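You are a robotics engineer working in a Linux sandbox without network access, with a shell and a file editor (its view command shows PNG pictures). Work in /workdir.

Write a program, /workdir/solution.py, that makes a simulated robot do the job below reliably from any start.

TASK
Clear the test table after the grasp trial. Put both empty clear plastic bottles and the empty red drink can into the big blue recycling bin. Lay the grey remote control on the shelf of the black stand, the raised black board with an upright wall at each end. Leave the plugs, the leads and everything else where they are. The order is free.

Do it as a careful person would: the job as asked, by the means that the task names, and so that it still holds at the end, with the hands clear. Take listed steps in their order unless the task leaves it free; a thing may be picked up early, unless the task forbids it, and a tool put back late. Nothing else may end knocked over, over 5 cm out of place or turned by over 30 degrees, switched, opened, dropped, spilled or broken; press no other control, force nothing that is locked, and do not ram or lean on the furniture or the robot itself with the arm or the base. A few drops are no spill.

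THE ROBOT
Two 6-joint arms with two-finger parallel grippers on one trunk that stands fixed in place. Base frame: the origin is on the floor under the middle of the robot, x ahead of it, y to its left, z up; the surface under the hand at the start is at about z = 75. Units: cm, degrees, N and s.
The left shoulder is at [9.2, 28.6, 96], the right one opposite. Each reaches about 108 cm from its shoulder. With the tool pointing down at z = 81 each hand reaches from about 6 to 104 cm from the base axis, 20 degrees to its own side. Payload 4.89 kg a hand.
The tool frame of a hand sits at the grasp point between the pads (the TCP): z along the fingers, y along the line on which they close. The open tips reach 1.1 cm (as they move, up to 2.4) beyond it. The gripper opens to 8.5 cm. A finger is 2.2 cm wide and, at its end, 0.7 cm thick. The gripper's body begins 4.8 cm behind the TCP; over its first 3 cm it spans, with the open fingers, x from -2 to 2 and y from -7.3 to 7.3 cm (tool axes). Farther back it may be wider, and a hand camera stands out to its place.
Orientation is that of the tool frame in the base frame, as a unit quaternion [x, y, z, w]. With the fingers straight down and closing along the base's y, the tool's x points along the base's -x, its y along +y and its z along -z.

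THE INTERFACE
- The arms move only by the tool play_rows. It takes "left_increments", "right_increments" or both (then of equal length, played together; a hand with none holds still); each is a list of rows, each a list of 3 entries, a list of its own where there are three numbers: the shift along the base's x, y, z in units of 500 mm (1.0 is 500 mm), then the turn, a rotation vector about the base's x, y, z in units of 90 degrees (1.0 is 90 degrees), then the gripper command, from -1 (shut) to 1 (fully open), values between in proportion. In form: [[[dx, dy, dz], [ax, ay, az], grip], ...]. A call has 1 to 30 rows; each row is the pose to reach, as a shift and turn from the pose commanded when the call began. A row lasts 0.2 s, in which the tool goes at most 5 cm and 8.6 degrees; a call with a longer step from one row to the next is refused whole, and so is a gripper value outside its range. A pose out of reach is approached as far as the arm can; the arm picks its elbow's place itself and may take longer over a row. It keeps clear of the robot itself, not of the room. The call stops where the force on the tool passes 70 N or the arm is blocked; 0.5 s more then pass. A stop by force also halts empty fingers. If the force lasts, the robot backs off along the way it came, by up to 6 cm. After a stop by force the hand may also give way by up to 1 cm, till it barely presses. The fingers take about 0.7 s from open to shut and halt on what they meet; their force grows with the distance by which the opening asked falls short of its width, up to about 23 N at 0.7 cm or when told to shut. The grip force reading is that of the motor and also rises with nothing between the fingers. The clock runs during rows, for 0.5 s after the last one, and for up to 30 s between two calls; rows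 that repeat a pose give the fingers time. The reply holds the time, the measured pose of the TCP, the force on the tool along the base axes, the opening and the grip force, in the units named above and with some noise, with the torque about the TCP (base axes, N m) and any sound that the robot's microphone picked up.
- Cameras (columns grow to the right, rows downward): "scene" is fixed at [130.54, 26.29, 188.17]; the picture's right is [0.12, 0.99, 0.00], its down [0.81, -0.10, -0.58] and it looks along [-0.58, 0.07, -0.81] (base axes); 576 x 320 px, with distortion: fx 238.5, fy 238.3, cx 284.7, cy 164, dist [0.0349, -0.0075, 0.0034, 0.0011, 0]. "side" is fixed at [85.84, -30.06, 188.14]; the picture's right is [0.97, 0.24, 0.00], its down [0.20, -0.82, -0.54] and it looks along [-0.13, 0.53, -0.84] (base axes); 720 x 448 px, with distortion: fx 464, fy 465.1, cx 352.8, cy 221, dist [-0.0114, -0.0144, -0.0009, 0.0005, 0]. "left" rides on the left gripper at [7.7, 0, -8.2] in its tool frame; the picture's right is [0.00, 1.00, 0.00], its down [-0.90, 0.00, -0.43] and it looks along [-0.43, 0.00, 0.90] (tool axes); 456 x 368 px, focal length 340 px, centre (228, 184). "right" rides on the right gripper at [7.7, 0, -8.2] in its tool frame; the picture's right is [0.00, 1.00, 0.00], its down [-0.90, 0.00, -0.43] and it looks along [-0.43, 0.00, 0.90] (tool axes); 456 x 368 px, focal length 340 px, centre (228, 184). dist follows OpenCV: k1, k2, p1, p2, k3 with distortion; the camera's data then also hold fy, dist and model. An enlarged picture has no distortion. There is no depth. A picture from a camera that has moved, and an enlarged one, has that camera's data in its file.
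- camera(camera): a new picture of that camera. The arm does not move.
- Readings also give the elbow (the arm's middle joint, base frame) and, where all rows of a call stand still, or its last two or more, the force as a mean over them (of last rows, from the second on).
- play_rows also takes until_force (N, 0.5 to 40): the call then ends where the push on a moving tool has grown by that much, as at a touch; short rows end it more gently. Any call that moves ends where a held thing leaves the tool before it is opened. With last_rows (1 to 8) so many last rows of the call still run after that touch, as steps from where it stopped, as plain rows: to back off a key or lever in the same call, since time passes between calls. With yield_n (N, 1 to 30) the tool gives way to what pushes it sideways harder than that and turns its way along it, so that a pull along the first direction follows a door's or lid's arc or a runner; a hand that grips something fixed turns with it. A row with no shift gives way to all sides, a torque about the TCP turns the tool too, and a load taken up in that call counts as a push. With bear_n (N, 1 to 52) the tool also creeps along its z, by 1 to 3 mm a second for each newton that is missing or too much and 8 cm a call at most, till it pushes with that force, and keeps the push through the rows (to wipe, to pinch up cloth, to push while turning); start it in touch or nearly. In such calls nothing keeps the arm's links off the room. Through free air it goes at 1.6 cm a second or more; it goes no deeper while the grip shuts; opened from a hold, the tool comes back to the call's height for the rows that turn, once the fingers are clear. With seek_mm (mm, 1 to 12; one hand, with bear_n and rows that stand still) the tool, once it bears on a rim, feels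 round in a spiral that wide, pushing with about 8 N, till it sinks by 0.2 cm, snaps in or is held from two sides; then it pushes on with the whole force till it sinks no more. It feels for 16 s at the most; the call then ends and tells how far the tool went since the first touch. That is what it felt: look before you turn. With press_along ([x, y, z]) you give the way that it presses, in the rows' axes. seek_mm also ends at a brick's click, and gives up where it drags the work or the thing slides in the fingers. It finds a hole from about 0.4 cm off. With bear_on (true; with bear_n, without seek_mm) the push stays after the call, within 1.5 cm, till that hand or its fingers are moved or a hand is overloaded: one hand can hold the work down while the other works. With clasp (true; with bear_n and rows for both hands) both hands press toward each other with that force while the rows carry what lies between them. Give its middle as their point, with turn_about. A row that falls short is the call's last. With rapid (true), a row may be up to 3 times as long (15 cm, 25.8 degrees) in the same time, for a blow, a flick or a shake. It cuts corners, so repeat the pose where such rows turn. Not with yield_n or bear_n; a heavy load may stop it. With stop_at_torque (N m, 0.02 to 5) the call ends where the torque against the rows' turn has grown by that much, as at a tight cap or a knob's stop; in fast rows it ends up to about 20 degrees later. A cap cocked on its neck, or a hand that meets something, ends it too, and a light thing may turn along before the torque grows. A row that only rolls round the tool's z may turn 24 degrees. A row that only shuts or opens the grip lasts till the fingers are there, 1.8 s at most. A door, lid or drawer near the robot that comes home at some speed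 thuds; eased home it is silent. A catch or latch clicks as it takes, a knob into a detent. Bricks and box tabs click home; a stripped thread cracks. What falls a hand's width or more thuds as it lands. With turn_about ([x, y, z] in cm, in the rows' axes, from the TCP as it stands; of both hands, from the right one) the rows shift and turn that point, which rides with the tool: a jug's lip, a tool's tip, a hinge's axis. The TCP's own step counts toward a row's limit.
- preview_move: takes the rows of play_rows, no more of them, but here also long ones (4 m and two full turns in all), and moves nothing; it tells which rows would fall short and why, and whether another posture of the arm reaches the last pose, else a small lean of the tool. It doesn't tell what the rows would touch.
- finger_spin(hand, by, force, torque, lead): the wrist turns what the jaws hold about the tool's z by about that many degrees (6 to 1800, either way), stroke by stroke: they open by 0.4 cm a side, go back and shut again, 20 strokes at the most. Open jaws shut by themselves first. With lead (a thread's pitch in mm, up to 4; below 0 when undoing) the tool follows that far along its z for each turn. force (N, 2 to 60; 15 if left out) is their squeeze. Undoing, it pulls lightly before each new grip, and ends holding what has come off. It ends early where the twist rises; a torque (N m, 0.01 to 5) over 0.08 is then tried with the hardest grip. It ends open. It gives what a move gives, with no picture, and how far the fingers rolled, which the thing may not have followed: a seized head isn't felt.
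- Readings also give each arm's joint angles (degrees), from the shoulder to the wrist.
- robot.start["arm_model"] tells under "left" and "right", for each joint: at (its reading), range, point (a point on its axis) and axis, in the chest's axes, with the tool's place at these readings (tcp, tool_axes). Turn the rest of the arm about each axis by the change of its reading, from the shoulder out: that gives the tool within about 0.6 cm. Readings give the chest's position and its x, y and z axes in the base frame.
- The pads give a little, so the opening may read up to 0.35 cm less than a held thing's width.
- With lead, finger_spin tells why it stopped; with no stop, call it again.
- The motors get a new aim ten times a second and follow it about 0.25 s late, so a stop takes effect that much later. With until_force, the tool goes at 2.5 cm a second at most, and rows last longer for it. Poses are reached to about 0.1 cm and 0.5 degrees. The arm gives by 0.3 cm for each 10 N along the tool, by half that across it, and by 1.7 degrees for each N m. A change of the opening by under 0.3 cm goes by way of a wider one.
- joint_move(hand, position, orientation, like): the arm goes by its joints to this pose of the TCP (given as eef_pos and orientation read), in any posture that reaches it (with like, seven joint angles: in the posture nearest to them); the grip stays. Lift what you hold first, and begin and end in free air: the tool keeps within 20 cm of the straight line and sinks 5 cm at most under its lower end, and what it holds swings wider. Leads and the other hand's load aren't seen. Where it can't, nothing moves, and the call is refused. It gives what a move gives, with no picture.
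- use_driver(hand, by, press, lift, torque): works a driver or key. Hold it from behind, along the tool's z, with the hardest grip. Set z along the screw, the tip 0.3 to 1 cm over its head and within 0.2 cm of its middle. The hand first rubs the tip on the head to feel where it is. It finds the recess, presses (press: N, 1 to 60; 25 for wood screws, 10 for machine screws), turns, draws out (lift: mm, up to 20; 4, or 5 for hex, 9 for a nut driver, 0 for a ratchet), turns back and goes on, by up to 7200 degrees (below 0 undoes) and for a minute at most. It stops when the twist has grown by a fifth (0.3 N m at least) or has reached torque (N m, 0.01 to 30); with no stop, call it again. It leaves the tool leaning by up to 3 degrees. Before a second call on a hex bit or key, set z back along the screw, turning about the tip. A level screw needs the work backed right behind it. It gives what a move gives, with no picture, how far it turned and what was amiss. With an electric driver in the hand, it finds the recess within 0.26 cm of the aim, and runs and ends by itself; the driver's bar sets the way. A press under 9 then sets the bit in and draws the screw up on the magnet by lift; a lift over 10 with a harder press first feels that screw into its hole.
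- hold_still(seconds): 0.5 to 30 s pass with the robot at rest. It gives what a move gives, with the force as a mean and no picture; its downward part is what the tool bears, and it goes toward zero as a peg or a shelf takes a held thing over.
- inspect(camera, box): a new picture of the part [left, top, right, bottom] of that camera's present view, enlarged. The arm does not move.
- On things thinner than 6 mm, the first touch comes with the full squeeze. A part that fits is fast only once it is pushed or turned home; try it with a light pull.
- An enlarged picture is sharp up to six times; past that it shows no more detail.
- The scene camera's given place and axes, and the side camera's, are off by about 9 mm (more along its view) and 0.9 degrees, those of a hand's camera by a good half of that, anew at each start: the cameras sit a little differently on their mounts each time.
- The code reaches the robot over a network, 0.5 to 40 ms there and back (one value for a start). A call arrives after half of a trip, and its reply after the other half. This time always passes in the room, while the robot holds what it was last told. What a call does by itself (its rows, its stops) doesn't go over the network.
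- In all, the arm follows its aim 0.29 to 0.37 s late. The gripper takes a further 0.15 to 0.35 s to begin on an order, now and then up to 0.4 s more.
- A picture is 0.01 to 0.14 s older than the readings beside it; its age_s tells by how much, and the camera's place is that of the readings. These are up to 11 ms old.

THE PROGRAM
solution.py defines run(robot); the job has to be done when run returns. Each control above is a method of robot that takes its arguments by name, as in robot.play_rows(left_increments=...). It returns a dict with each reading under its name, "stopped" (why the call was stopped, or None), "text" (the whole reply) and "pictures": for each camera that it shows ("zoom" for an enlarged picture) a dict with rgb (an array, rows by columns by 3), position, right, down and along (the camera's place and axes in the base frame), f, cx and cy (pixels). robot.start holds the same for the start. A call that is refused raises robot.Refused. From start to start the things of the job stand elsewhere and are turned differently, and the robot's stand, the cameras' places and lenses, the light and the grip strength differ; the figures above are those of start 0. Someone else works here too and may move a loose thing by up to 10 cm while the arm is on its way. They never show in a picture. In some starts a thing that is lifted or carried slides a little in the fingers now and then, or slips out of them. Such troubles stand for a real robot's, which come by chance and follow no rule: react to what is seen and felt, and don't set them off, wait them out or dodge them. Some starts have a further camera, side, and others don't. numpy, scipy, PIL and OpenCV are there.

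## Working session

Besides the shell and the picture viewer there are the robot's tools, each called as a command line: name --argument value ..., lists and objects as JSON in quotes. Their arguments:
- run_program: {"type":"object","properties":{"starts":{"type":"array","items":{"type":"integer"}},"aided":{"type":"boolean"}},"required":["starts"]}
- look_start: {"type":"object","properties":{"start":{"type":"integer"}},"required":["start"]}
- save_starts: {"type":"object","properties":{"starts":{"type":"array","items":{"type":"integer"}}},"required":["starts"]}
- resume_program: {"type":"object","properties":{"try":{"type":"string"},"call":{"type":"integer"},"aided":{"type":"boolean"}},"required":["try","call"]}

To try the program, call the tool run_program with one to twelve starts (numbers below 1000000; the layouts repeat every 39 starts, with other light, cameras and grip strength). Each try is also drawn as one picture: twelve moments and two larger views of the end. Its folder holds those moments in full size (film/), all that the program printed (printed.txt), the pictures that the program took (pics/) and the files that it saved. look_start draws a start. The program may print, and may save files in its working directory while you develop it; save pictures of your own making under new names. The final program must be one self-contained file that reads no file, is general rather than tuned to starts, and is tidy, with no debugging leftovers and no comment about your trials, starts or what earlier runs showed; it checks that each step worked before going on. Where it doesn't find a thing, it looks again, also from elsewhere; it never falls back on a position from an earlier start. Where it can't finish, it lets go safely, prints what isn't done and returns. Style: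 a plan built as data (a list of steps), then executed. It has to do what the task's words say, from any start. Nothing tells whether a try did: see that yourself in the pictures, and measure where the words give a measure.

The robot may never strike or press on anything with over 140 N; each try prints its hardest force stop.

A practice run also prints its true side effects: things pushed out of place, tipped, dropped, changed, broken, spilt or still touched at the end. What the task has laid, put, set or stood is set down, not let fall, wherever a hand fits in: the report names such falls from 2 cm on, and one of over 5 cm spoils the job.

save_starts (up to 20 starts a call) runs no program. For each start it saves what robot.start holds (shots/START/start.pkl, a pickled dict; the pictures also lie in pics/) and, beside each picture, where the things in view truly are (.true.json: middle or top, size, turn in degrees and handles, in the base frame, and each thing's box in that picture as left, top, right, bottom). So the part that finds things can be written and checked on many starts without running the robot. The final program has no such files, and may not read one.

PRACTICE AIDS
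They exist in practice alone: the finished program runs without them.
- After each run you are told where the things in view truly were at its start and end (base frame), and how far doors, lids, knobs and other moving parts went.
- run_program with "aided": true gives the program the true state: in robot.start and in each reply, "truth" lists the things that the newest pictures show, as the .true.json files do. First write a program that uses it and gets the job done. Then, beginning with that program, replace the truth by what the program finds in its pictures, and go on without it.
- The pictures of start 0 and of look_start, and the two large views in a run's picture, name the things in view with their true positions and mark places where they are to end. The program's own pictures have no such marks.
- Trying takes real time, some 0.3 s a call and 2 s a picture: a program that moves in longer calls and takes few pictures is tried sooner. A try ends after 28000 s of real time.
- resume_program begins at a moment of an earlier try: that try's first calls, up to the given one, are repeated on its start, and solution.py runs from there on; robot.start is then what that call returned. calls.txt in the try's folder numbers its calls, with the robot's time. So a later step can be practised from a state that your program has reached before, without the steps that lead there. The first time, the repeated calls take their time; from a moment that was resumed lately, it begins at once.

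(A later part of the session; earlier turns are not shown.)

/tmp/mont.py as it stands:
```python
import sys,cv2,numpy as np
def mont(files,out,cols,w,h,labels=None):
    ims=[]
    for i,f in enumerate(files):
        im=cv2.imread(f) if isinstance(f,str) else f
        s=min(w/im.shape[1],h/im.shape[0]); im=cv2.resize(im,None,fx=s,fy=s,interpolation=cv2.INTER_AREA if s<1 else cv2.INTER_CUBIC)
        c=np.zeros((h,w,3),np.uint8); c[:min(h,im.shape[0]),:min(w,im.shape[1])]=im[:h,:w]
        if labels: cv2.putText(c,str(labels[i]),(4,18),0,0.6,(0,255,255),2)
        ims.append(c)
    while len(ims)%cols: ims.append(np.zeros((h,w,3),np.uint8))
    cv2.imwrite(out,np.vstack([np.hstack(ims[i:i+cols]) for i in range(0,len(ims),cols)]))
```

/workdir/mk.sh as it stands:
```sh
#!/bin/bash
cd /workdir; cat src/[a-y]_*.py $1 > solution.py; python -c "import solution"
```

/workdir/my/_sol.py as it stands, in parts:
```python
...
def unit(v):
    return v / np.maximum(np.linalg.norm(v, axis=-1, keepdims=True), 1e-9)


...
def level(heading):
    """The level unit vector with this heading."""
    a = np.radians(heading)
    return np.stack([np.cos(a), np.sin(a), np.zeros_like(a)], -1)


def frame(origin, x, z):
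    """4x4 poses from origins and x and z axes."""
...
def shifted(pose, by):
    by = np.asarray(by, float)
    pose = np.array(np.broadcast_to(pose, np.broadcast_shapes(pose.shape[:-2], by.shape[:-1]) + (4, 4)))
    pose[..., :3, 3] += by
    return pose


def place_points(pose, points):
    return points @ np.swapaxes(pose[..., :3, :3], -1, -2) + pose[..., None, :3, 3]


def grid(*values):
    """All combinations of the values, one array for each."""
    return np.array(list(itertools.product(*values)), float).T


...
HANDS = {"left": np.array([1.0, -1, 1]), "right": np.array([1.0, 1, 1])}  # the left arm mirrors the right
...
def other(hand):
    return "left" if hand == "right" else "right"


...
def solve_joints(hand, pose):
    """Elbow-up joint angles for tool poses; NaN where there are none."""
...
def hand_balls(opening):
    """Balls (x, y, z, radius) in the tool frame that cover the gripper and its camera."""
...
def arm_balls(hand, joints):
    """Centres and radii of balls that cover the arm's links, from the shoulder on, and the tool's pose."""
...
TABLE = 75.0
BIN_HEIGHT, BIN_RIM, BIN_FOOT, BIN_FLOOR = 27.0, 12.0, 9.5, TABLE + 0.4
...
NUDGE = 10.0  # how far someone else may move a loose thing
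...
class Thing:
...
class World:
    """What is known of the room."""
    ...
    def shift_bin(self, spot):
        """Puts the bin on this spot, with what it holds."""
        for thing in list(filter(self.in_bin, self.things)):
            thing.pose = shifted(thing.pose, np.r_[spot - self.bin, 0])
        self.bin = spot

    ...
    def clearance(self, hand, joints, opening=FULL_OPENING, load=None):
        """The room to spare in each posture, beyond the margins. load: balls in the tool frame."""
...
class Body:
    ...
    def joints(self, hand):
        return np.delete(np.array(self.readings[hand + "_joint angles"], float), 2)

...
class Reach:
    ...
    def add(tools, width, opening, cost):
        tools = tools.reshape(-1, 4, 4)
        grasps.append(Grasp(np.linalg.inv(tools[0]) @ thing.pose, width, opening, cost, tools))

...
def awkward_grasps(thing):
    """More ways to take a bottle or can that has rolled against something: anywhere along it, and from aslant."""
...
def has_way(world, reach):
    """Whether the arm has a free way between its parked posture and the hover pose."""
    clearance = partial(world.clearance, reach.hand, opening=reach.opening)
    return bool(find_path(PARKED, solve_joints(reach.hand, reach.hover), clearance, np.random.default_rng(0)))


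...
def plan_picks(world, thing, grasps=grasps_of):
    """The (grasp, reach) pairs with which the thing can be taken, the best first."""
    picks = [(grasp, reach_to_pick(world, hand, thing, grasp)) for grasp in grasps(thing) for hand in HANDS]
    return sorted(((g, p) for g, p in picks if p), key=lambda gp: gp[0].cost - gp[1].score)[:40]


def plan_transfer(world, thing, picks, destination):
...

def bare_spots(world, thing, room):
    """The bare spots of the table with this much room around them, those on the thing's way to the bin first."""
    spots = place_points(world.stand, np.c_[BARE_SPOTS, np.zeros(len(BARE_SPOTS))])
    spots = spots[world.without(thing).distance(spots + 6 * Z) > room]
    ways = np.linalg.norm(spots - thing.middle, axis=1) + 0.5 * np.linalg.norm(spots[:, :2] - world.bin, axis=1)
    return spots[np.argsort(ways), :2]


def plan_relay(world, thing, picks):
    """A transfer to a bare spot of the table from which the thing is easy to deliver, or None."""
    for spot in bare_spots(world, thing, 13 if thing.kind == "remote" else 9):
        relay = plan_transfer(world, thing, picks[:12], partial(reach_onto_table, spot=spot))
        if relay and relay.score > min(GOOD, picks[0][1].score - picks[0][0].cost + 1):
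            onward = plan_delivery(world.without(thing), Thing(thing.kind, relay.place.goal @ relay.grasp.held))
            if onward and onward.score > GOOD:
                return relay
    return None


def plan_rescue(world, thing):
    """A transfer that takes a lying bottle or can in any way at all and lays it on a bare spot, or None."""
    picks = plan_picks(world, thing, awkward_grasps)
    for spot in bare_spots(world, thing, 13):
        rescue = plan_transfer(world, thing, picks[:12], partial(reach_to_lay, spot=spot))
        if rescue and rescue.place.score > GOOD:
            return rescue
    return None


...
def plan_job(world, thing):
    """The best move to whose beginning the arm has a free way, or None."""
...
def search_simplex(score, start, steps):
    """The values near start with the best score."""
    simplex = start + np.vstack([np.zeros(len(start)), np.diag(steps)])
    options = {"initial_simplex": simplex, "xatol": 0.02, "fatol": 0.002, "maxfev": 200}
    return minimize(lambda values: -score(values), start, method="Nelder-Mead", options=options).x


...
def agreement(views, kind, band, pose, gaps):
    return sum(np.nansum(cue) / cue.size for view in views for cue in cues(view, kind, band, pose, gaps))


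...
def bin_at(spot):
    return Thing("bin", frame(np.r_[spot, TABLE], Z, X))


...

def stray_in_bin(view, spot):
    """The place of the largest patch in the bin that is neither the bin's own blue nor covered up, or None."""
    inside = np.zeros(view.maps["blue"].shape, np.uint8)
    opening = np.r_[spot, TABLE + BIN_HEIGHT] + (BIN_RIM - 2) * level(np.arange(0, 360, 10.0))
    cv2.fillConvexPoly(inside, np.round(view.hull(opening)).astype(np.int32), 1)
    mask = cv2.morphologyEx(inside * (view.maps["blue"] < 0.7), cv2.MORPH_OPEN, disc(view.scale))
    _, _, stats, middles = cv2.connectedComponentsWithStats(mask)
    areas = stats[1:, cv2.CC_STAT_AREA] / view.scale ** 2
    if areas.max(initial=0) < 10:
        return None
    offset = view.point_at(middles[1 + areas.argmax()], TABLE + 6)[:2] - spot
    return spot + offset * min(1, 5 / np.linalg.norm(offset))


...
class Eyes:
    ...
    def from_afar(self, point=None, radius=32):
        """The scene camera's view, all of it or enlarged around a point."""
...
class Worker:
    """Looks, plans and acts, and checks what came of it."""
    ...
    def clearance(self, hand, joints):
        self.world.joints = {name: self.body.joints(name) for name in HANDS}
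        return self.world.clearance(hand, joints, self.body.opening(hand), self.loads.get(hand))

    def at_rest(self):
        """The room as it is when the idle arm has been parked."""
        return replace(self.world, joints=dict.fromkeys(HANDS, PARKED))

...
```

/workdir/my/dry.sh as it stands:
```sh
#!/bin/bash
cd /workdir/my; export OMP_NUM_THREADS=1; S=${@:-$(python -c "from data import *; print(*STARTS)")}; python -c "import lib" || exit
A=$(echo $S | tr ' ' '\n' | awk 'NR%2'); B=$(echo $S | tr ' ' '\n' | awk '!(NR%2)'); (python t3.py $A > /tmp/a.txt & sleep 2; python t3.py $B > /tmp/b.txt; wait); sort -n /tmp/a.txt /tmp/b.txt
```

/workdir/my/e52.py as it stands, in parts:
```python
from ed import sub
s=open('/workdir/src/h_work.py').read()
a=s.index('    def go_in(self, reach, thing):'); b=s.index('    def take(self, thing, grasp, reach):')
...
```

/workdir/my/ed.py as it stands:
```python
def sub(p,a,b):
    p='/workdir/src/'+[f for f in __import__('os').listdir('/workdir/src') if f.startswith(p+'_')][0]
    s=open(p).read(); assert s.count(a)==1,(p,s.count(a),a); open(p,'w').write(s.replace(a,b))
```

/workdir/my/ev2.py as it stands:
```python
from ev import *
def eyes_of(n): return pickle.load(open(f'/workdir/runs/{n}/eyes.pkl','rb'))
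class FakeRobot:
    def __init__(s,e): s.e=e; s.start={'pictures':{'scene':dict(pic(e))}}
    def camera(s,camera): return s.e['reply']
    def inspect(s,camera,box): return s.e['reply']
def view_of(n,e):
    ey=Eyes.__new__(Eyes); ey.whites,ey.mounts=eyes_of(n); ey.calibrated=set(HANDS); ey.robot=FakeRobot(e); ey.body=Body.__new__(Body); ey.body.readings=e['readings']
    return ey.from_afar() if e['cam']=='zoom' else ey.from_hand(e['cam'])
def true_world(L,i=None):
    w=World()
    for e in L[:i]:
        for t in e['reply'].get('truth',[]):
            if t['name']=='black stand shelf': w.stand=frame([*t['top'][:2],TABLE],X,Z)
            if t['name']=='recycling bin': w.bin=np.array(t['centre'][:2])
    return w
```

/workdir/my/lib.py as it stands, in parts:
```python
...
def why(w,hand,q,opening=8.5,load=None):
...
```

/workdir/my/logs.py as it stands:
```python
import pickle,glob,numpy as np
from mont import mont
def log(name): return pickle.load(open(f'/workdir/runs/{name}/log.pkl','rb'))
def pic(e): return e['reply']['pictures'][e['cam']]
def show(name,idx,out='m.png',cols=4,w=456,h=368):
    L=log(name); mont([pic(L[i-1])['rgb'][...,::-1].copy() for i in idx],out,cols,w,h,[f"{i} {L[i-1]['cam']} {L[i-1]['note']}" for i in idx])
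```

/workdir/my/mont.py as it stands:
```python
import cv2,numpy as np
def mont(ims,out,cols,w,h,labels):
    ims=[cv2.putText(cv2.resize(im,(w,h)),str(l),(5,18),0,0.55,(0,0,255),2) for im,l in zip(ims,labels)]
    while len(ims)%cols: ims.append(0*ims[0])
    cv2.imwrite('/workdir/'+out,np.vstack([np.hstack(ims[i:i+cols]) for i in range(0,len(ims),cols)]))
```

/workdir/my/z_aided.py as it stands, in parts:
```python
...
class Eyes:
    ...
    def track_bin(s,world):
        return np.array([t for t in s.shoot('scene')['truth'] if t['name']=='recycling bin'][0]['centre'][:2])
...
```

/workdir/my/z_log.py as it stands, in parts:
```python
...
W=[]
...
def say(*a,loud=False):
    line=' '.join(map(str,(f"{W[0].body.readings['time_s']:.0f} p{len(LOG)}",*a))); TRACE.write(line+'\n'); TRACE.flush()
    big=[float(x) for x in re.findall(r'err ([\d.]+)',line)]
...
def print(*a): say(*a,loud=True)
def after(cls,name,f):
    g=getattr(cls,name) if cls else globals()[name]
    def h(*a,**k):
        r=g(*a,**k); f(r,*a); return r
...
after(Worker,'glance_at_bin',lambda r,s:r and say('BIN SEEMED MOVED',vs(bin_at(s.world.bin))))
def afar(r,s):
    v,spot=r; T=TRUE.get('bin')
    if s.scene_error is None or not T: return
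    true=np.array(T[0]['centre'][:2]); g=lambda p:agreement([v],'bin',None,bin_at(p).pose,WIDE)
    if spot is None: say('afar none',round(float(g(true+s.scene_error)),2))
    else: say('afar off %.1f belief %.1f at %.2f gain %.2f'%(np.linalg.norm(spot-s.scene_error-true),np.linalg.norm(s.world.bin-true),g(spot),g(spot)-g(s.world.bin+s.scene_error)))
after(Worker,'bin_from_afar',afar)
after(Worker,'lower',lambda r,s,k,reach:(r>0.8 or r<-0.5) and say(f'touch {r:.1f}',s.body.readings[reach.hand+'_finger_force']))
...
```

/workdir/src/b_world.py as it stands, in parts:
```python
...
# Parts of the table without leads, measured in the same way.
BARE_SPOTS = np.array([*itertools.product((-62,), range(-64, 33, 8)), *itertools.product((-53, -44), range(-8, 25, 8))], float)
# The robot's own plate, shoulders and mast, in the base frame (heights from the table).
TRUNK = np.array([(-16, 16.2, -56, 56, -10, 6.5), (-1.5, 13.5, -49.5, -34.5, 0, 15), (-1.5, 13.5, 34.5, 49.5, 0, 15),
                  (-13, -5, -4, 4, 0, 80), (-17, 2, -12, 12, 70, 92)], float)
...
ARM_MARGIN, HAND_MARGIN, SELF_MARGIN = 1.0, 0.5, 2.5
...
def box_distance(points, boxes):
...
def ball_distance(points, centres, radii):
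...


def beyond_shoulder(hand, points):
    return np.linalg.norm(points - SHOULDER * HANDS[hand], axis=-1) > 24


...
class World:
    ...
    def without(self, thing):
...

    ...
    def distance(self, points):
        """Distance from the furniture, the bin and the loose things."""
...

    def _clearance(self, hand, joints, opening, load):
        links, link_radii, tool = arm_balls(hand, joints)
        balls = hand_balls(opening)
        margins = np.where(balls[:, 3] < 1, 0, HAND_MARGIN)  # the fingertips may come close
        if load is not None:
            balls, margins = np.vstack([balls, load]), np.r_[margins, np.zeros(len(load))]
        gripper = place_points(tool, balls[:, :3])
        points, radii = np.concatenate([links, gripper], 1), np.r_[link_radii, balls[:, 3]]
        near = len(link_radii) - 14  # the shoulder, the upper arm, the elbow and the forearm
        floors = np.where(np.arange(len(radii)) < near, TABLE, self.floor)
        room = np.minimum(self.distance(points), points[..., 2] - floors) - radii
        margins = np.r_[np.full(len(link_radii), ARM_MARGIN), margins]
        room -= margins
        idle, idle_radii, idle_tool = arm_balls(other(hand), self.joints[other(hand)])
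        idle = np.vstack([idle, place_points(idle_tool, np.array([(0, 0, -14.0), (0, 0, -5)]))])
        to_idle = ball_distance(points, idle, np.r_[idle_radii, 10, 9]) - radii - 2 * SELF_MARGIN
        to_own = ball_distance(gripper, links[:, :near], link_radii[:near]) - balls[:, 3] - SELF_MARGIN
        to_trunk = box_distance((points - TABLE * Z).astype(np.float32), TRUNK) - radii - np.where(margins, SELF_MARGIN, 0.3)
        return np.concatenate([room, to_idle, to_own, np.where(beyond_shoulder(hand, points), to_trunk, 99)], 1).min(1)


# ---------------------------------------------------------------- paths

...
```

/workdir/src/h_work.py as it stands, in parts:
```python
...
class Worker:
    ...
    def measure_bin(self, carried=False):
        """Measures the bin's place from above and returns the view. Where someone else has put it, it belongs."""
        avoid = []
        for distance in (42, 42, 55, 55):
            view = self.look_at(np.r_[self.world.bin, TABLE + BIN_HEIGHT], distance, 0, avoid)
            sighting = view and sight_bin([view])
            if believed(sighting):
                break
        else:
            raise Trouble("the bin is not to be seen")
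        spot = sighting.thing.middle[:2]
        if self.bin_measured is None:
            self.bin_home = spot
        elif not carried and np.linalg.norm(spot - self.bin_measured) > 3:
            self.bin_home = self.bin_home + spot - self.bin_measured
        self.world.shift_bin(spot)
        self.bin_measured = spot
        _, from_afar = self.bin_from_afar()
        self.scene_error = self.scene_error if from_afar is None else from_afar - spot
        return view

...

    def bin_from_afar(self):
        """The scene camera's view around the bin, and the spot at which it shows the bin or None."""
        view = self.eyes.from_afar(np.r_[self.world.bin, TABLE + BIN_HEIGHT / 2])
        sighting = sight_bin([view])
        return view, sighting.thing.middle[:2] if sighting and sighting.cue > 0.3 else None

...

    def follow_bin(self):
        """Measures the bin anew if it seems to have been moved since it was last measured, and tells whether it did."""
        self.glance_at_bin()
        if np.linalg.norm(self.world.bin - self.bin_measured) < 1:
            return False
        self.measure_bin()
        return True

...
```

View /workdir/m.png

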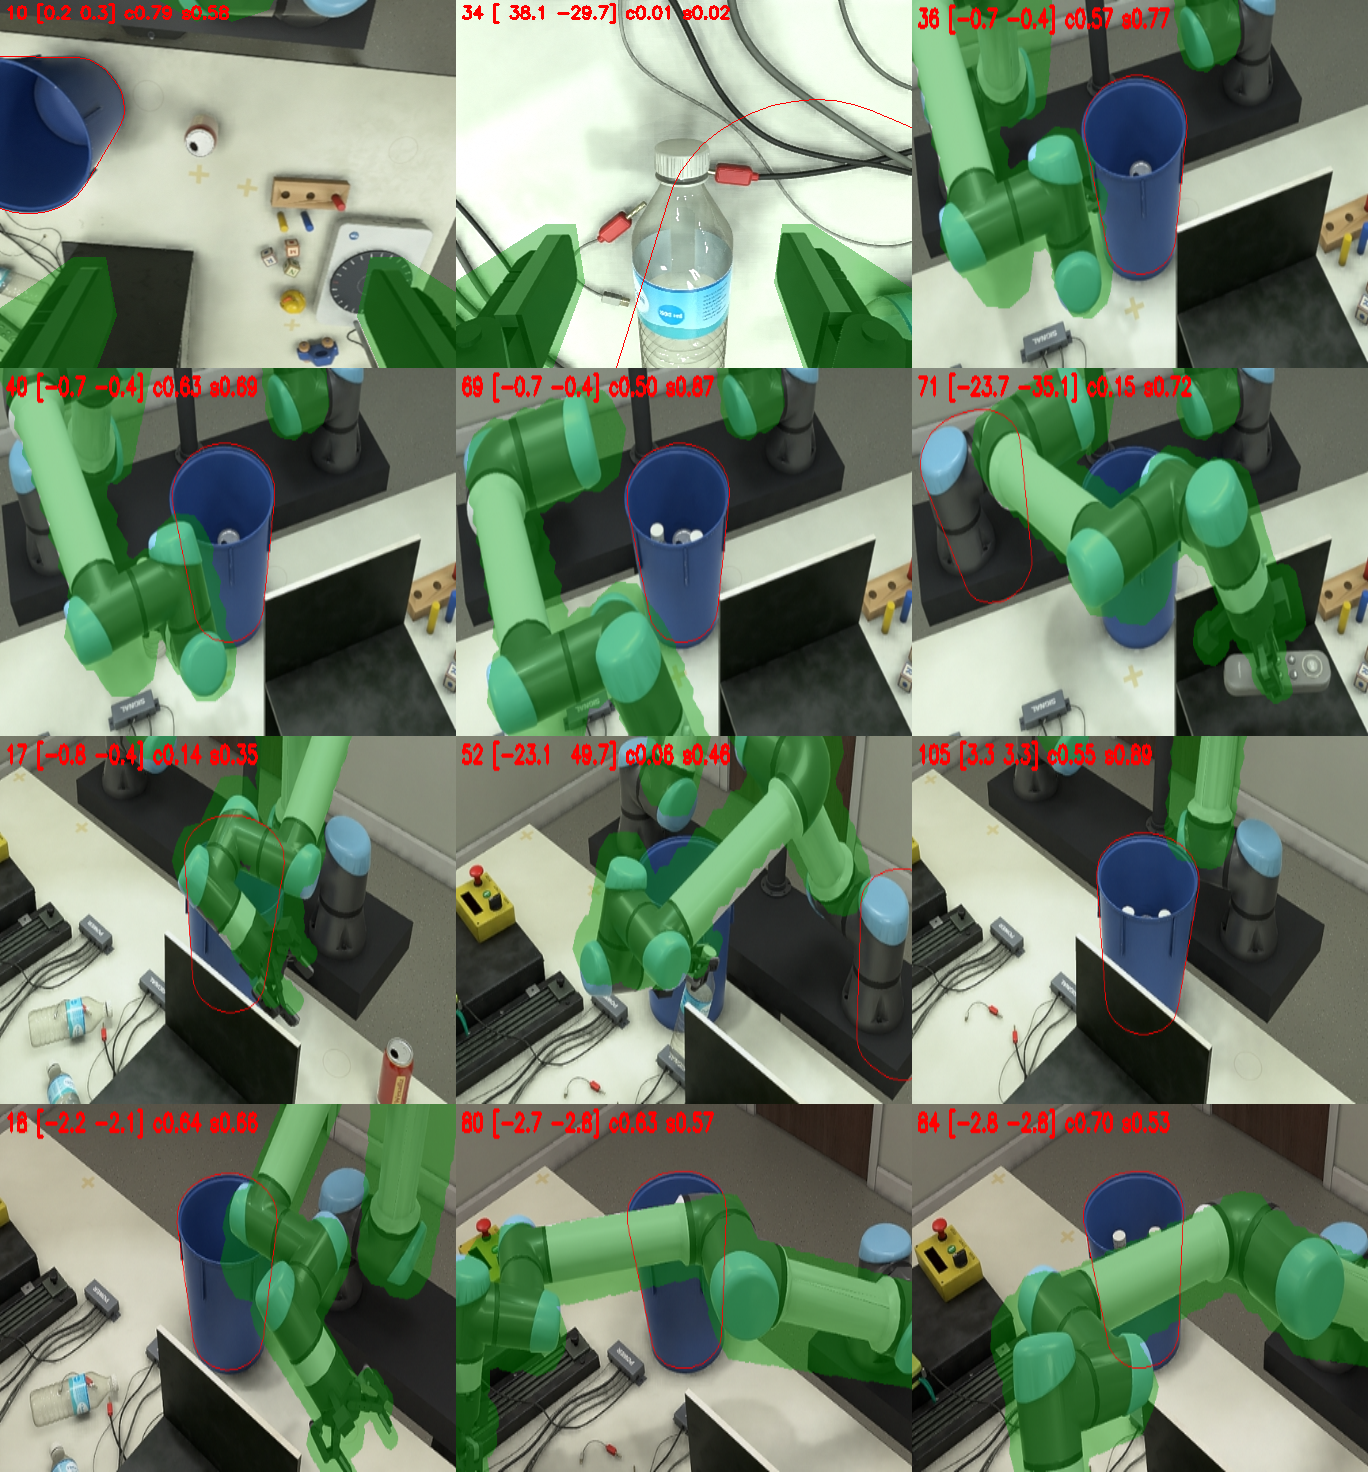

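```bash
cd /workdir/my && cat > t48.py <<'E'
from ev2 import *
from logs import log,pic
import sys,time
G=(0.7,1.5,2.5)
def glimpse(view,spot):
    score=lambda place: agreement([view],"bin",None,bin_at(place).pose,G)
    best=search_simplex(score,max(spot+grid(*[np.arange(-12,13,2)]*2).T,key=score),[1,1])
    return best,score(best),score(spot)
rng=np.random.default_rng(0)
for run in sys.argv[1:]:
    L=log(run); err=None; A=[]; B=[]; t0=time.time()
    for i,e in enumerate(L):
        if e['note']!='bin_from_afar': continue
        v=view_of(run,e); t=true_world(L,i+1).bin
        if L[i-1]['note']=='measure_bin':
            b,s,_=glimpse(v,t); 
            if s>0.25: err=b-t
            continue
        if err is None: continue
        b,s,s0=glimpse(v,t+err); A.append((i+1,np.linalg.norm(b-t-err),s,s-s0))
        for d in (4,7,10):
            wrong=t+d*level(rng.uniform(0,360))[:2]; b,s,s0=glimpse(v,wrong+err); B.append((d,np.linalg.norm(b-err-wrong)>2.5 and s-s0>0.1,np.linalg.norm(b-t-err),s-s0))
    A,B=np.array(A),np.array(B)
    print(run,len(A),'off',np.percentile(A[:,1],[50,90,100]).round(1),'score',np.percentile(A[:,2],[0,10,50]).round(2),'gain',np.sort(A[:,3])[-3:].round(2),'alarms',A[(A[:,1]>2.5)].round(2).tolist(),
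      'det',[B[B[:,0]==d,1].mean().round(2) for d in (4,7,10)],'err',B[B[:,1]>0,2].max().round(1),round((time.time()-t0)/len(A)/4,2))
E
export OMP_NUM_THREADS=1; (timeout 500 python t48.py 027_start22 027_start30 & timeout 500 python t48.py 027_start7; wait)
```

```text
027_start7 50 off [ 0.3  1.  14.5] score [0.18 0.33 0.54] gain [0.03 0.03 0.09] alarms [[17.0, 14.55, 0.18, 0.09], [18.0, 14.3, 0.23, 0.03]] det [np.float64(0.96), np.float64(0.98), np.float64(1.0)] err 14.1 0.09
027_start22 41 off [0.1 0.9 1.3] score [0.38 0.61 0.76] gain [0.02 0.03 0.04] alarms [] det [np.float64(1.0), np.float64(1.0), np.float64(1.0)] err 1.3 0.07
027_start30 45 off [0.1 0.2 0.5] score [0.47 0.55 0.87] gain [0.01 0.01 0.01] alarms [] det [np.float64(1.0), np.float64(1.0), np.float64(1.0)] err 1.1 0.08
```

```bash
cd /workdir/my && cat > e53.py <<'E'
from ed import sub
sub('f','''def stray_in_bin(view, spot):''','''def track_bin(view, spot):
    """Where near this spot the view shows the bin, or None, and by how much that place suits better than the spot."""
    def score(place):
        return agreement([view], "bin", None, bin_at(place).pose, (0.7, 1.5, 2.5))

    best = search_simplex(score, max(spot + grid(*[np.arange(-NUDGE - 2, NUDGE + 3, 2)] * 2).T, key=score), [1, 1])
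    return best if score(best) > 0.3 else None, score(best) - score(spot)


def stray_in_bin(view, spot):''')
s=open('/workdir/src/h_work.py').read()
a=s.index('    def bin_from_afar(self):'); b=s.index('    def follow_bin(self):')
sub('h',s[a:b],'''    def bin_from_afar(self, spot):
        return track_bin(self.eyes.from_afar(np.r_[spot, TABLE + BIN_HEIGHT / 2]), spot)

    def glance_at_bin(self):
        """Takes note if the scene camera shows that the bin has been moved, and tells whether it did."""
        if self.scene_error is None:
            return False
        expected = self.world.bin + self.scene_error
        seen, gain = self.bin_from_afar(expected)
        if seen is None or gain < 0.12 or np.linalg.norm(seen - expected) < 2.5:
            return False
        self.world.shift_bin(seen - self.scene_error)
        return True

''')
sub('h','''        _, from_afar = self.bin_from_afar()
''','''        from_afar, _ = self.bin_from_afar(spot)
''')
p='/workdir/my/z_log.py'; s=open(p).read()
a=s.index('def afar(r,s):'); b=s.index("after(Worker,'bin_from_afar',afar)")
s=s[:a]+'''def afar(r,s,at):
    spot,gain=r; T=TRUE.get('bin')
    if s.scene_error is None or not T: return
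    true=np.array(T[0]['centre'][:2])
    if spot is None: say('afar none 0')
    else: say('afar off %.1f belief %.1f at 0 gain %.2f'%(np.linalg.norm(spot-s.scene_error-true),np.linalg.norm(s.world.bin-true),gain))
'''+s[b:]
open(p,'w').write(s)
E
python e53.py; grep -E "exam|bin\[" ../runs/026_start0/trace.txt | sed -n 6,14p | cut -c1-100; cat > t49.py <<'E'
from lib import *
np.set_printoptions(precision=1,suppress=True,linewidth=160)
for y in (-45,-30,-15,-8,0.2,8,15,30,45):
  for by in (28.6,-28):
    if abs(y-by)<22: continue
    t=Thing('bottle',frame((19.1,y,78.2),level(90.),Z))
    w=World(stand=frame([97.4,55,TABLE],X,Z),bin=np.array([35.,by]),leeway=4,things=[t])
    P=plan_picks(w,t,awkward_grasps); m=plan_job(w,t)
    print(y,by,len(P),P and (P[0][1].hand,round(P[0][1].score,1),P[0][1].goal[:3,2]*10),bool(m), P and has_way(w,P[0][1]))
E
OMP_NUM_THREADS=1 timeout 400 python -u t49.py
```

```text
203 p28 exam bottle[19.2,0.6,78.2]-89 err 0.2 1d t90
211 p29 bin[34.9,28.5,75.0]S err 0.3 0d t0
221 p31 exam bottle[83.1,20.4,78.2]-110 err 0.1 0d t90
283 p34 bin[34.7,28.7,75.0]S err 0.3 0d t0
287 p36 exam bottle[19.0,0.8,78.2]-88 err 0.1 1d t90
292 p37 bin[34.9,28.9,75.0]S err 0.2 0d t0
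302 p39 exam bottle[19.0,0.7,78.2]-88 err 0.1 1d t90
307 p40 bin[34.9,28.9,75.0]S err 0.2 0d t0
317 p42 exam bottle[19.0,0.6,78.2]-89 err 0.1 1d t90
-45 28.6 23 ('right', np.float64(2.3), array([-2.3,  4.2, -8.8])) True True
-30 28.6 14 ('right', np.float64(1.0), array([-4.7,  0. , -8.8])) False True
-15 28.6 0 [] False []
-8 28.6 0 [] False []
0.2 28.6 0 [] False []
0.2 -28 0 [] False []
8 -28 0 [] False []
15 -28 0 [] False []
30 -28 13 ('left', np.float64(1.0), array([-4.7,  0. , -8.8])) True True
45 -28 19 ('left', np.float64(1.0), array([-4.7,  0. , -8.8])) True True
```

```bash
cd /workdir/my && cat > t49.py <<'E'
from lib import *
np.set_printoptions(precision=1,suppress=True,linewidth=160)
t=Thing('bottle',frame((19.1,0.2,78.2),level(90.),Z))
w=World(stand=frame([97.4,55,TABLE],X,Z),bin=np.array([35.,28.6]),leeway=4,things=[])
R=[]
for g in awkward_grasps(t):
    for hand in HANDS:
        q=solve_joints(hand,g.tools); c=w.clearance(hand,q,g.opening)
        _,across,ahead=g.tools[:,:3,:3].transpose(2,0,1)
        q2=solve_joints(hand,shifted(g.tools,9*unit(Z-across[:,2:]*across-ahead))); c2=w.clearance(hand,q2,g.opening)
        for i in range(len(q)): R.append((min(c[i],c2[i]),c[i],c2[i],hand,np.linalg.inv(g.held)[0,3],g.tools[i][:3,2]*10,q[i],g.opening))
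R.sort(key=lambda r:-r[0])
print(sum(r[0]>-90 for r in R),len(R))
for r in R[:6]: print(np.round(r[:3],1),r[3],round(r[4]),r[5],why(w,r[3],r[6],r[7]))
t=Thing('bottle',frame((19.1,-30,78.2),level(90.),Z)); w.things=[t]
P=plan_picks(w,t,awkward_grasps)
for spot in bare_spots(w,t,13):
    m=plan_transfer(w,t,P[:12],partial(reach_to_lay,spot=spot)); print(spot,m and round(m.place.score,2))
E
OMP_NUM_THREADS=1 timeout 400 python -u t49.py
```

```text
421 560
[-1.  -1.   1.1] right 9 [-6.2  0.  -7.9] c=-1.0 q=[ 48.  32. 107. 111.  63. -49.] -0.5 trunk-upper; 0.4 table-hand[-0.7 -2.6  1.8]
[-1.3 -1.3  4.1] left -7 [-6.2  0.  -7.9] c=-1.3 q=[ 46.  30. 111. 112.  64. 129.] -1.0 trunk-hand[-0.7  4.2  1. ]; -0.0 table-hand[-0.7 -4.2  1. ]
[-1.3 -1.3  3.8] right -7 [-6.2  0.  -7.9] c=-1.3 q=[ 34.  19. 128. 114.  70. -62.] -1.0 trunk-hand[-0.7  4.2  1. ]; -0.0 table-hand[-0.7 -4.2  1. ]
[-1.3 -1.3  4.1] left -7 [-6.2  0.  -7.9] c=-1.3 q=[ 46.  30. 111. 112.  64. -51.] -1.0 trunk-hand[-0.7 -4.2  1. ]; -0.0 table-hand[-0.7  4.2  1. ]
[-1.3 -1.3  3.8] right -7 [-6.2  0.  -7.9] c=-1.3 q=[ 34.  19. 128. 114.  70. 118.] -1.0 trunk-hand[-0.7 -4.2  1. ]; -0.0 table-hand[-0.7  4.2  1. ]
[-1.3 -1.3  3.6] right -3 [-6.2  0.  -7.9] c=-1.3 q=[ 38.  22. 124. 114.  68. -58.] -1.0 trunk-hand[-0.7  4.2  1. ]; -0.0 table-hand[-0.7 -4.2  1. ]
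[53.4 47. ] None
[35.4 55. ] None
[44.4 55. ] None
[53.4 55. ] None
[35.4 63. ] None
[44.4 63. ] None
[53.4 63. ] None
[35.4 71. ] None
[44.4 71. ] None
[53.4 71. ] None
[35.4 79. ] None
```

```bash
cd /workdir/my && cat > e54.py <<'E'
from ed import sub
s=open('/workdir/src/b_world.py').read()
a=s.index('    def _clearance(self'); b=s.index('# ---------------------------------------------------------------- paths')
sub('b',s[a:b],'''    def _clearance(self, hand, joints, opening, load):
        links, link_radii, tool = arm_balls(hand, joints)
        balls = hand_balls(opening)
        margins = np.where(balls[:, 3] < 1, 0, HAND_MARGIN)  # the fingertips may come close
        if load is not None:
            balls, margins = np.vstack([balls, load]), np.r_[margins, np.zeros(len(load))]
        gripper = place_points(tool, balls[:, :3])
        points, radii = np.concatenate([links, gripper], 1), np.r_[link_radii, balls[:, 3]]
        near = len(link_radii) - 14  # the shoulder, the upper arm, the elbow and the forearm
        floors = np.where(np.arange(len(radii)) < near, TABLE, self.floor)
        room = np.minimum(self.distance(points), points[..., 2] - floors) - radii
        room -= np.r_[np.full(len(link_radii), ARM_MARGIN), margins]
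        idle, idle_radii, idle_tool = arm_balls(other(hand), self.joints[other(hand)])
        idle = np.vstack([idle, place_points(idle_tool, np.array([(0, 0, -14.0), (0, 0, -5)]))])
        to_idle = ball_distance(points, idle, np.r_[idle_radii, 10, 9]) - radii - 2 * SELF_MARGIN
        to_own = ball_distance(gripper, links[:, :near], link_radii[:near]) - balls[:, 3] - SELF_MARGIN
        to_trunk = box_distance((points - TABLE * Z).astype(np.float32), TRUNK) - radii
        to_trunk -= np.concatenate([np.where(beyond_shoulder(hand, links), SELF_MARGIN, -99), margins + 0 * to_own], 1)
        return np.concatenate([room, to_idle, to_own, to_trunk], 1).min(1)


''')
sub('b','''        to_trunk = box_distance((points - TABLE * Z).astype(np.float32), TRUNK) - radii
        to_trunk -= np.concatenate([np.where(beyond_shoulder(hand, links), SELF_MARGIN, -99), margins + 0 * to_own], 1)
        return np.concatenate([room, to_idle, to_own, to_trunk], 1).min(1)
''','''        links_to_trunk = np.where(beyond_shoulder(hand, links), trunk_distance(links) - link_radii - SELF_MARGIN, np.inf)
        gripper_to_trunk = trunk_distance(gripper) - balls[:, 3] - margins
        return np.concatenate([room, to_idle, to_own, links_to_trunk, gripper_to_trunk], 1).min(1)
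''')
sub('b','''def beyond_shoulder(hand, points):''','''def trunk_distance(points):
    return box_distance((points - TABLE * Z).astype(np.float32), TRUNK)


def beyond_shoulder(hand, points):''')
sub('b','''BARE_SPOTS = np.array([*itertools.product((-62,), range(-64, 33, 8)), *itertools.product((-53, -44), range(-8, 25, 8))], float)''',
'''BARE_SPOTS = np.hstack([grid([-62], range(-96, 33, 8), [0]), grid((-53, -44), range(-8, 25, 8), [0])]).T''')
sub('d','''def bare_spots(world, thing, room):
    """The bare spots of the table with this much room around them, those on the thing's way to the bin first."""
    spots = place_points(world.stand, np.c_[BARE_SPOTS, np.zeros(len(BARE_SPOTS))])
    spots = spots[world.without(thing).distance(spots + 6 * Z) > room]''','''def bare_spots(world, thing):
    """The bare spots of the table with room for the thing, those on its way to the bin first."""
    spots = place_points(world.stand, BARE_SPOTS)
    spots = spots[world.without(thing).distance(spots + 6 * Z) > (13 if thing.kind == "remote" else 9)]''')
sub('d','bare_spots(world, thing, 13 if thing.kind == "remote" else 9)','bare_spots(world, thing)')
sub('d','bare_spots(world, thing, 13)','bare_spots(world, thing)')
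E
python e54.py; cat > t49.py <<'E'
from lib import *
np.set_printoptions(precision=1,suppress=True,linewidth=160)
for kind,x in (('bottle',19.1),('can',19.3),('can',20.3)):
  out=[]
  for y in (-50,-40,-30,-15,0.2,15,30,45):
   for by in (28.6,-28):
    if abs(y-by)<22: continue
    t=Thing(kind,frame((x,y,78.2),level(90.),Z))
    w=World(stand=frame([97.4,55 if by>0 else -5,TABLE],X,Z),bin=np.array([35.,by]),leeway=4,things=[t])
    P=plan_picks(w,t,awkward_grasps); m=plan_job(w,t)
    out.append(f'{y}:{len(P)}{"+" if m else "-"}')
  print(kind,x,*out)
E
OMP_NUM_THREADS=1 timeout 400 python -u t49.py; timeout 400 ./dry.sh > /tmp/dry2.txt 2>&1; grep -c . /tmp/dry2.txt; grep -E -- "  --  |False" /tmp/dry2.txt | cut -c1-220; grep -c BIN /tmp/dry2.txt;  grep -E "^(6|9|15|21|27|30) " /tmp/dry2.txt | cut -c1-250
```

```text
bottle 19.1 -50:0- -50:0- -40:0- -30:0- -15:0- 0.2:0- 0.2:0- 15:0- 30:0- 45:0-
can 19.3 -50:0- -50:0- -40:0- -30:0- -15:0- 0.2:0- 0.2:0- 15:0- 30:0- 45:0-
can 20.3 -50:0- -50:0- -40:0- -30:0- -15:0- 0.2:0- 0.2:0- 15:0- 30:0- 45:0-
37
12
6 BIN l 28>2 | l t24 o3 2.2 1.8 | RELAY[35. 23.] l t 0 o9 2.4 2.3 | r t12 o10 2.4 2.1 | l t44 o10 2.2 1.8 | BIN l 2>-24 | l t40 o-3 1.5 2.1 | back True 17
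9 BIN l 28>2 | l t24 o3 2.2 1.8 | RELAY[ 35. -19.] l t 0 o9 2.4 2.3 | r t12 o10 2.4 2.1 | RELAY[53. 37.] l t 0 o9 2.2 2.3 | l t12 o10 2.4 2.2 | RELAY[53. 37.] r t32 o-6 0.2 2.2 | l t 0 o-0 2.2 2.4 | back True 23
15 l t24 o3 2.4 2.1 | RELAY[ 35. -49.] r t 0 o2 2.3 1.3 | r t12 o10 2.2 2.1 | RELAY[53.  7.] r t 0 o9 1.1 2.3 | r t12 o10 2.4 2.1 | BIN r -25>1 | swing r t33 -3.5 | r t24 o-1 2.3 1.5 | back True 13
21 r t24 o3 2.4 1.9 | RELAY[ 35. -71.] r t15 o2 2.4 2.2 | r t12 o10 2.2 2.3 | RELAY[ 53. -23.] r t 0 o2 2.2 2.3 | r t12 o10 2.4 1.9 | BIN r -49>-75 | swing r t25 -3.4 | r t 8 o0 2.3 2.4 | back True 11
27 r t24 o3 2.4 1.6 | RELAY[ 35. -81.] r t15 o2 1.9 2.2 | r t12 o10 2.4 2.3 | RELAY[ 53. -33.] r t 0 o9 2.2 2.3 | r t12 o10 2.4 2.3 | swing r t40 -4.7 | r t32 o3 2.3 2.3 6
30 r t24 o3 2.4 1.8 | RELAY[ 35. -81.] r t15 o2 2.1 2.2 | r t12 o10 2.4 2.3 | RELAY[ 53. -33.] r t 0 o9 2.2 2.3 | r t12 o10 2.4 2.3 | BIN r -58>-84 | r t24 o2 2.3 2.3 | back True 7
```

```bash
cd /workdir/my && cat > t50.py <<'E'
from lib import *
np.set_printoptions(precision=1,suppress=True,linewidth=160)
for kind,x in (('bottle',19.1),('can',19.3)):
  t=Thing(kind,frame((x,0.2,78.2),level(90.),Z))
  w=World(stand=frame([97.4,55,TABLE],X,Z),bin=np.array([35.,28.6]),leeway=4,things=[])
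  R=[]
  for g in awkward_grasps(t):
    for hand in HANDS:
        q=solve_joints(hand,g.tools); c=w.clearance(hand,q,g.opening)
        for i in range(len(q)): R.append((c[i],hand,np.linalg.inv(g.held)[0,3],g.tools[i],g.opening))
  R.sort(key=lambda r:-r[0]); seen=set()
  for c,hand,o,T,op in R:
    k=(round(o),round(T[2,1],1) if T[2,1]>0 else round(-T[2,1],1))
    if k in seen or len(seen)>4: continue
    seen.add(k); b=hand_balls(op); P=place_points(T,b[:,:3]); d=trunk_distance(P)-b[:,3]
    print(kind,round(c,2),hand,k,T[:3,2]*10,'trunk',d.min().round(2),b[d.argmin()],'table',(P[:,2]-b[:,3]-TABLE).min().round(2))
E
OMP_NUM_THREADS=1 timeout 400 python -u t50.py
```

```text
bottle -0.18 right (9, np.float64(0.6)) [-6.2  0.  -7.9] trunk -0.18 [-0.7  2.6  1.8  0.5] table 0.39
bottle -0.27 right (9, np.float64(0.5)) [-4.7  0.  -8.8] trunk -0.27 [-0.7  2.6  1.8  0.5] table 0.66
bottle -0.64 right (9, np.float64(0.3)) [-2.6  0.  -9.7] trunk -0.27 [-0.7  2.6  1.8  0.5] table 1.12
bottle -0.99 left (-7, np.float64(0.6)) [-6.2  0.  -7.9] trunk -0.99 [-0.7  4.2  1.   0.5] table -0.0
bottle -0.99 right (-3, np.float64(0.6)) [-6.2  0.  -7.9] trunk -0.99 [-0.7  4.2  1.   0.5] table -0.0
can -0.82 right (-4, np.float64(0.6)) [-6.2  0.  -7.9] trunk -0.82 [-0.7  4.3  0.9  0.5] table -0.01
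can -0.82 right (0, np.float64(0.6)) [-6.2  0.  -7.9] trunk -0.82 [-0.7  4.3  0.9  0.5] table -0.01
can -0.82 right (4, np.float64(0.6)) [-6.2  0.  -7.9] trunk -0.82 [-0.7  4.3  0.9  0.5] table -0.01
can -1.0 right (-3, np.float64(0.6)) [-5.6 -4.2 -7.1] trunk -1.0 [-0.7  4.3  0.9  0.5] table -0.23
can -1.0 left (3, np.float64(0.6)) [-5.6  4.2 -7.1] trunk -1.0 [0.7 4.3 0.9 0.5] table -0.23
```

```bash
cd /workdir && python - <<'E'
import sys; sys.path.insert(0,'my')
from ed import sub
sub('b','(-16, 16.2, -56, 56, -10, 6.5)','(-16, 15.9, -56, 56, -10, 6.5)')
E
cat > my/z_nudge.py <<'E'

import time
NR=np.random.default_rng(int(time.time()*1000)%2**31); LEFT=[3]
def nudge(s,why):
    by=NR.uniform(4,10)*level(NR.uniform(0,360))[:2]; by[0]=np.clip(by[0],-2,8)
    s.world.shift_bin(s.world.bin+by); s.bin_measured=s.bin_measured+by; s.bin_home=s.bin_home+by; LEFT[0]-=1
    print('NUDGE',why,by.round(1))
_plan_job=plan_job; _adv=Worker.advance; FRESH=[False]
def advance(s,t): FRESH[0]=True; _adv(s,t)
def plan_job(world,thing):
    s=W[0]
    if FRESH[0] and LEFT[0]>0 and NR.random()<0.45: nudge(s,'plan '+thing.kind); world=s.at_rest()
    FRESH[0]=False
    return _plan_job(world,thing)
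Worker.advance=advance
E
./mk.sh "my/z_log.py my/z_nudge.py"
```

```text
(no output)
```

run_program --starts '[22,16,27,11]' --aided true

```text
start 22: the program ran to its end; ended at 595 s after 296 calls; force stops 0; side effects: none; picture: runs/028_start22/film.png
truly, at the start (base frame, cm): water bottle middle [69.4, -39.9, 78.1], turned -121.0 degrees; recycling bin middle [32.9, -1.8, 88.5], turned -99.0 degrees; water bottle middle [83.1, -24.7, 78.1], turned -21.0 degrees; drink can middle [35.6, 25.4, 81.1], turned 34.0 degrees; remote control middle [102.2, -31.3, 75.9], turned 39.0 degrees; black stand shelf top [96.8, 9.8, 100.6], turned -90.0 degrees
truly, at the end (base frame, cm): water bottle middle [37.8, 1.1, 85.5], turned -155.0 degrees; recycling bin middle [32.9, -1.8, 88.5], turned -99.0 degrees; water bottle middle [32.9, -7.1, 85.5], turned -30.0 degrees; drink can middle [28.5, 0.6, 81.5], turned 16.0 degrees; remote control middle [82.4, 10.3, 101.5], turned 72.0 degrees; black stand shelf top [96.8, 9.8, 100.6], turned -90.0 degrees
truly, parts that move: remote page three button slides from 0 (shut) to 1 (open) mm: -0 at the start, -0 to -0 on the way, -0 at the end; remote page one button slides from 0 (shut) to 1 (open) mm: -0 at the start, -0 to -0 on the way, -0 at the end; remote page two button slides from 0 (shut) to 1 (open) mm: -0 at the start, -0 to -0 on the way, -0 at the end; remote page four button slides from 0 (shut) to 1 (open) mm: -0 at the start, -0 to -0 on the way, -0 at the end; remote brighter button slides from 0 (shut) to 1 (open) mm: -0 at the start, -0 to -0 on the way, -0 at the end; remote dimmer button slides from 0 (shut) to 1 (open) mm: -0 at the start, -0 to -0 on the way, -0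 at the end; remote power button slides from 0 (shut) to 1 (open) mm: -0 at the start, -0 to -0 on the way, -0 at the end
69 p20 NUDGE plan can [-2.  -6.6]
75 p21 BIN SEEMED MOVED bin[33.0,-2.1,75.0]S err 0.3 0d t0
95 p30 the bin has been moved; trying again
104 p33 NUDGE plan can [4.7 8.1]
104 p34 BIN SEEMED MOVED bin[32.8,-1.8,75.0]S err 0.1 0d t0
135 p40 the bin has been moved; trying again
144 p43 NUDGE plan can [ 1.2 -9.1]
148 p44 BIN SEEMED MOVED bin[34.4,-2.2,75.0]S err 1.5 0d t0
175 p52 the bin has been moved; trying again
426 p91 the bottle slipped out of the fingers; trying again
595 p116 All is done.

start 16: the program ran to its end; ended at 979 s after 477 calls; force stops 0; side effects: can broken; picture: runs/028_start16/film.png
truly, at the start (base frame, cm): water bottle middle [69.4, 5.1, 78.1], turned -121.0 degrees; recycling bin middle [31.4, 30.3, 88.5], turned 86.0 degrees; water bottle middle [83.1, 20.3, 78.1], turned -21.0 degrees; drink can middle [34.8, 59.5, 81.1], turned -146.0 degrees; remote control middle [104.8, 12.4, 75.9], turned 107.0 degrees; black stand shelf top [96.8, 54.8, 100.6], turned -90.0 degrees
truly, at the end (base frame, cm): water bottle middle [35.4, 28.3, 85.5], turned 91.0 degrees; recycling bin middle [31.1, 30.5, 88.5], turned 79.0 degrees; water bottle middle [31.4, 35.8, 85.5], turned 119.0 degrees; drink can middle [27.1, 28.2, 81.5], turned -14.0 degrees; remote control middle [87.3, 54.7, 101.5], turned 133.0 degrees; black stand shelf top [96.8, 54.8, 100.6], turned -90.0 degrees
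truly, parts that move: rail carriage slides from 0 (shut) to 90 (open) mm: 0 at the start, 0 to 0 on the way, 0 at the end; arm supply main switch turns from 0 (shut) to 90 (open) degrees: 0 at the start, 0 to 0 on the way, 0 at the end; arm supply start button slides from 0 (shut) to 2 (open) mm: -0 at the start, -0 to -0 on the way, -0 at the end; red stop knob slides from 0 (shut) to 6 (open) mm: 0 at the start, 0 to 0 on the way, 0 at the end; remote power button slides from 0 (shut) to 1 (open) mm: -0 at the start, -0 to -0 on the way, -0 at the end; remote brighter button slides from 0 (shut) to 1 (open) mm: -0 at the start, -0 to -0 on the way, -0 at the end; remote page one button slides from 0 (shut) to 1 (open) mm: -0 at the start, -0 to -0 on the way, -0 at the end; remote page three button slides from 0 (shut) to 1 (open) mm: -0 at the start, -0 to -0 on the way, -0 at the end
313 p62 the bottle slipped out of the fingers; trying again
326 p66 NUDGE plan bottle [8.  0.5]
346 p67 BIN SEEMED MOVED bin[32.8,4.6,75.0]S err 0.4 0d t0
356 p72 the bin has been moved; trying again
370 p76 NUDGE plan bottle [0.8 7.6]
376 p78 BIN SEEMED MOVED bin[32.7,4.9,75.0]S err 0.7 0d t0
409 p87 the bin has been moved; trying again
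542 p106 NUDGE plan bottle [-2.   5.5]
542 p107 BIN SEEMED MOVED bin[33.6,4.1,75.0]S err 0.5 0d t0
577 p115 the bin has been moved; trying again
851 p160 the remote slipped out of the fingers; trying again
979 p173 All is done.

start 27: the program ran to its end; ended at 583 s after 283 calls; force stops 0; side effects: none; picture: runs/028_start27/film.png
truly, at the start (base frame, cm): water bottle middle [69.4, -74.9, 78.1], turned -121.0 degrees; recycling bin middle [32.1, -57.5, 88.5], turned 153.0 degrees; water bottle middle [83.1, -59.7, 78.1], turned -21.0 degrees; drink can middle [48.3, -0.8, 81.1], turned 0.0 degrees; remote control middle [97.8, -71.6, 75.9], turned 91.0 degrees; black stand shelf top [96.7, -25.2, 100.6], turned -90.0 degrees
truly, at the end (base frame, cm): water bottle middle [33.6, -62.4, 85.5], turned 110.0 degrees; recycling bin middle [32.1, -57.5, 88.5], turned 153.0 degrees; water bottle middle [27.0, -55.8, 85.5], turned 136.0 degrees; drink can middle [35.4, -54.1, 81.5], turned 15.0 degrees; remote control middle [104.6, -25.2, 101.5], turned -144.0 degrees; black stand shelf top [96.7, -25.2, 100.6], turned -90.0 degrees
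truly, parts that move: turntable run button slides from 0 (shut) to 2 (open) mm: -0 at the start, -0 to -0 on the way, -0 at the end; remote brighter button slides from 0 (shut) to 1 (open) mm: -0 at the start, -0 to -0 on the way, -0 at the end; remote power button slides from 0 (shut) to 1 (open) mm: -0 at the start, -0 to -0 on the way, -0 at the end; remote page one button slides from 0 (shut) to 1 (open) mm: -0 at the start, -0 to -0 on the way, -0 at the end; remote dimmer button slides from 0 (shut) to 1 (open) mm: -0 at the start, -0 to -0 on the way, -0 at the end; remote page three button slides from 0 (shut) to 1 (open) mm: -0 at the start, -0 to -0 on the way, -0 at the end; rail carriage slides from 0 (shut) to 90 (open) mm: 0 at the start, 0 to 0 on the way, 0 at the end; remote page two button slides from 0 (shut) to 1 (open) mm: -0 at the start, -0 to -0 on the way, -0 at the end
67 p18 NUDGE plan can [ 1.2 -4.3]
78 p19 BIN SEEMED MOVED bin[32.0,-57.4,75.0]S err 0.1 0d t0
86 p21 the bin has been moved; trying again
93 p23 NUDGE plan can [-1.7 -8.8]
101 p24 BIN SEEMED MOVED bin[32.0,-57.5,75.0]S err 0.1 0d t0
110 p26 the bin has been moved; trying again
181 p36 NUDGE plan bottle [2.  8.7]
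190 p37 BIN SEEMED MOVED bin[32.1,-57.5,75.0]S err 0.0 0d t0
196 p40 the bin has been moved; trying again
583 p107 All is done.

start 11: the program ran to its end; ended at 724 s after 361 calls; force stops 0; side effects: none; picture: runs/028_start11/film.png
truly, at the start (base frame, cm): water bottle middle [69.4, -39.9, 78.1], turned -121.0 degrees; recycling bin middle [31.1, -15.5, 88.5], turned -85.0 degrees; water bottle middle [83.1, -24.7, 78.1], turned -21.0 degrees; drink can middle [34.5, 19.7, 81.1], turned 99.0 degrees; remote control middle [98.0, -34.8, 75.9], turned -111.0 degrees; black stand shelf top [96.8, 9.8, 100.6], turned -90.0 degrees
truly, at the end (base frame, cm): water bottle middle [35.1, -26.1, 85.5], turned 34.0 degrees; recycling bin middle [32.1, -22.2, 88.5], turned -79.0 degrees; water bottle middle [34.6, -17.6, 85.5], turned 105.0 degrees; drink can middle [26.3, -22.9, 81.5], turned -6.0 degrees; remote control middle [82.2, 9.8, 101.5], turned -108.0 degrees; black stand shelf top [96.8, 9.8, 100.6], turned -90.0 degrees
truly, parts that move: turntable run button slides from 0 (shut) to 2 (open) mm: -0 at the start, -0 to -0 on the way, -0 at the end; rail carriage slides from 0 (shut) to 90 (open) mm: 0 at the start, 0 to 0 on the way, 0 at the end; remote page four button slides from 0 (shut) to 1 (open) mm: -0 at the start, -0 to -0 on the way, -0 at the end; remote page two button slides from 0 (shut) to 1 (open) mm: -0 at the start, -0 to -0 on the way, -0 at the end; remote dimmer button slides from 0 (shut) to 1 (open) mm: -0 at the start, -0 to -0 on the way, -0 at the end; remote power button slides from 0 (shut) to 1 (open) mm: -0 at the start, -0 to -0 on the way, -0 at the end; remote page three button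 slides from 0 (shut) to 1 (open) mm: -0 at the start, -0 to -0 on the way, -0 at the end; remote page one button slides from 0 (shut) to 1 (open) mm: -0 at the start, -0 to -0 on the way, -0 at the end
66 p20 NUDGE plan can [-2.  -9.5]
85 p21 BIN SEEMED MOVED bin[31.2,-15.4,75.0]S err 0.2 0d t0
91 p24 the bin has been moved; trying again
100 p28 NUDGE plan can [8.  0.9]
100 p29 BIN SEEMED MOVED bin[31.3,-15.6,75.0]S err 0.2 0d t0
121 p32 the bin has been moved; trying again
133 p35 NUDGE plan can [0.2 6. ]
133 p36 BIN SEEMED MOVED bin[31.5,-14.6,75.0]S err 1.0 0d t0
159 p42 the bin has been moved; trying again
163 p43 BIN SEEMED MOVED bin[32.3,-22.6,75.0]S err 0.4 0d t0
199 p49 the can slipped out of the fingers; trying again
724 p127 All is done.
```

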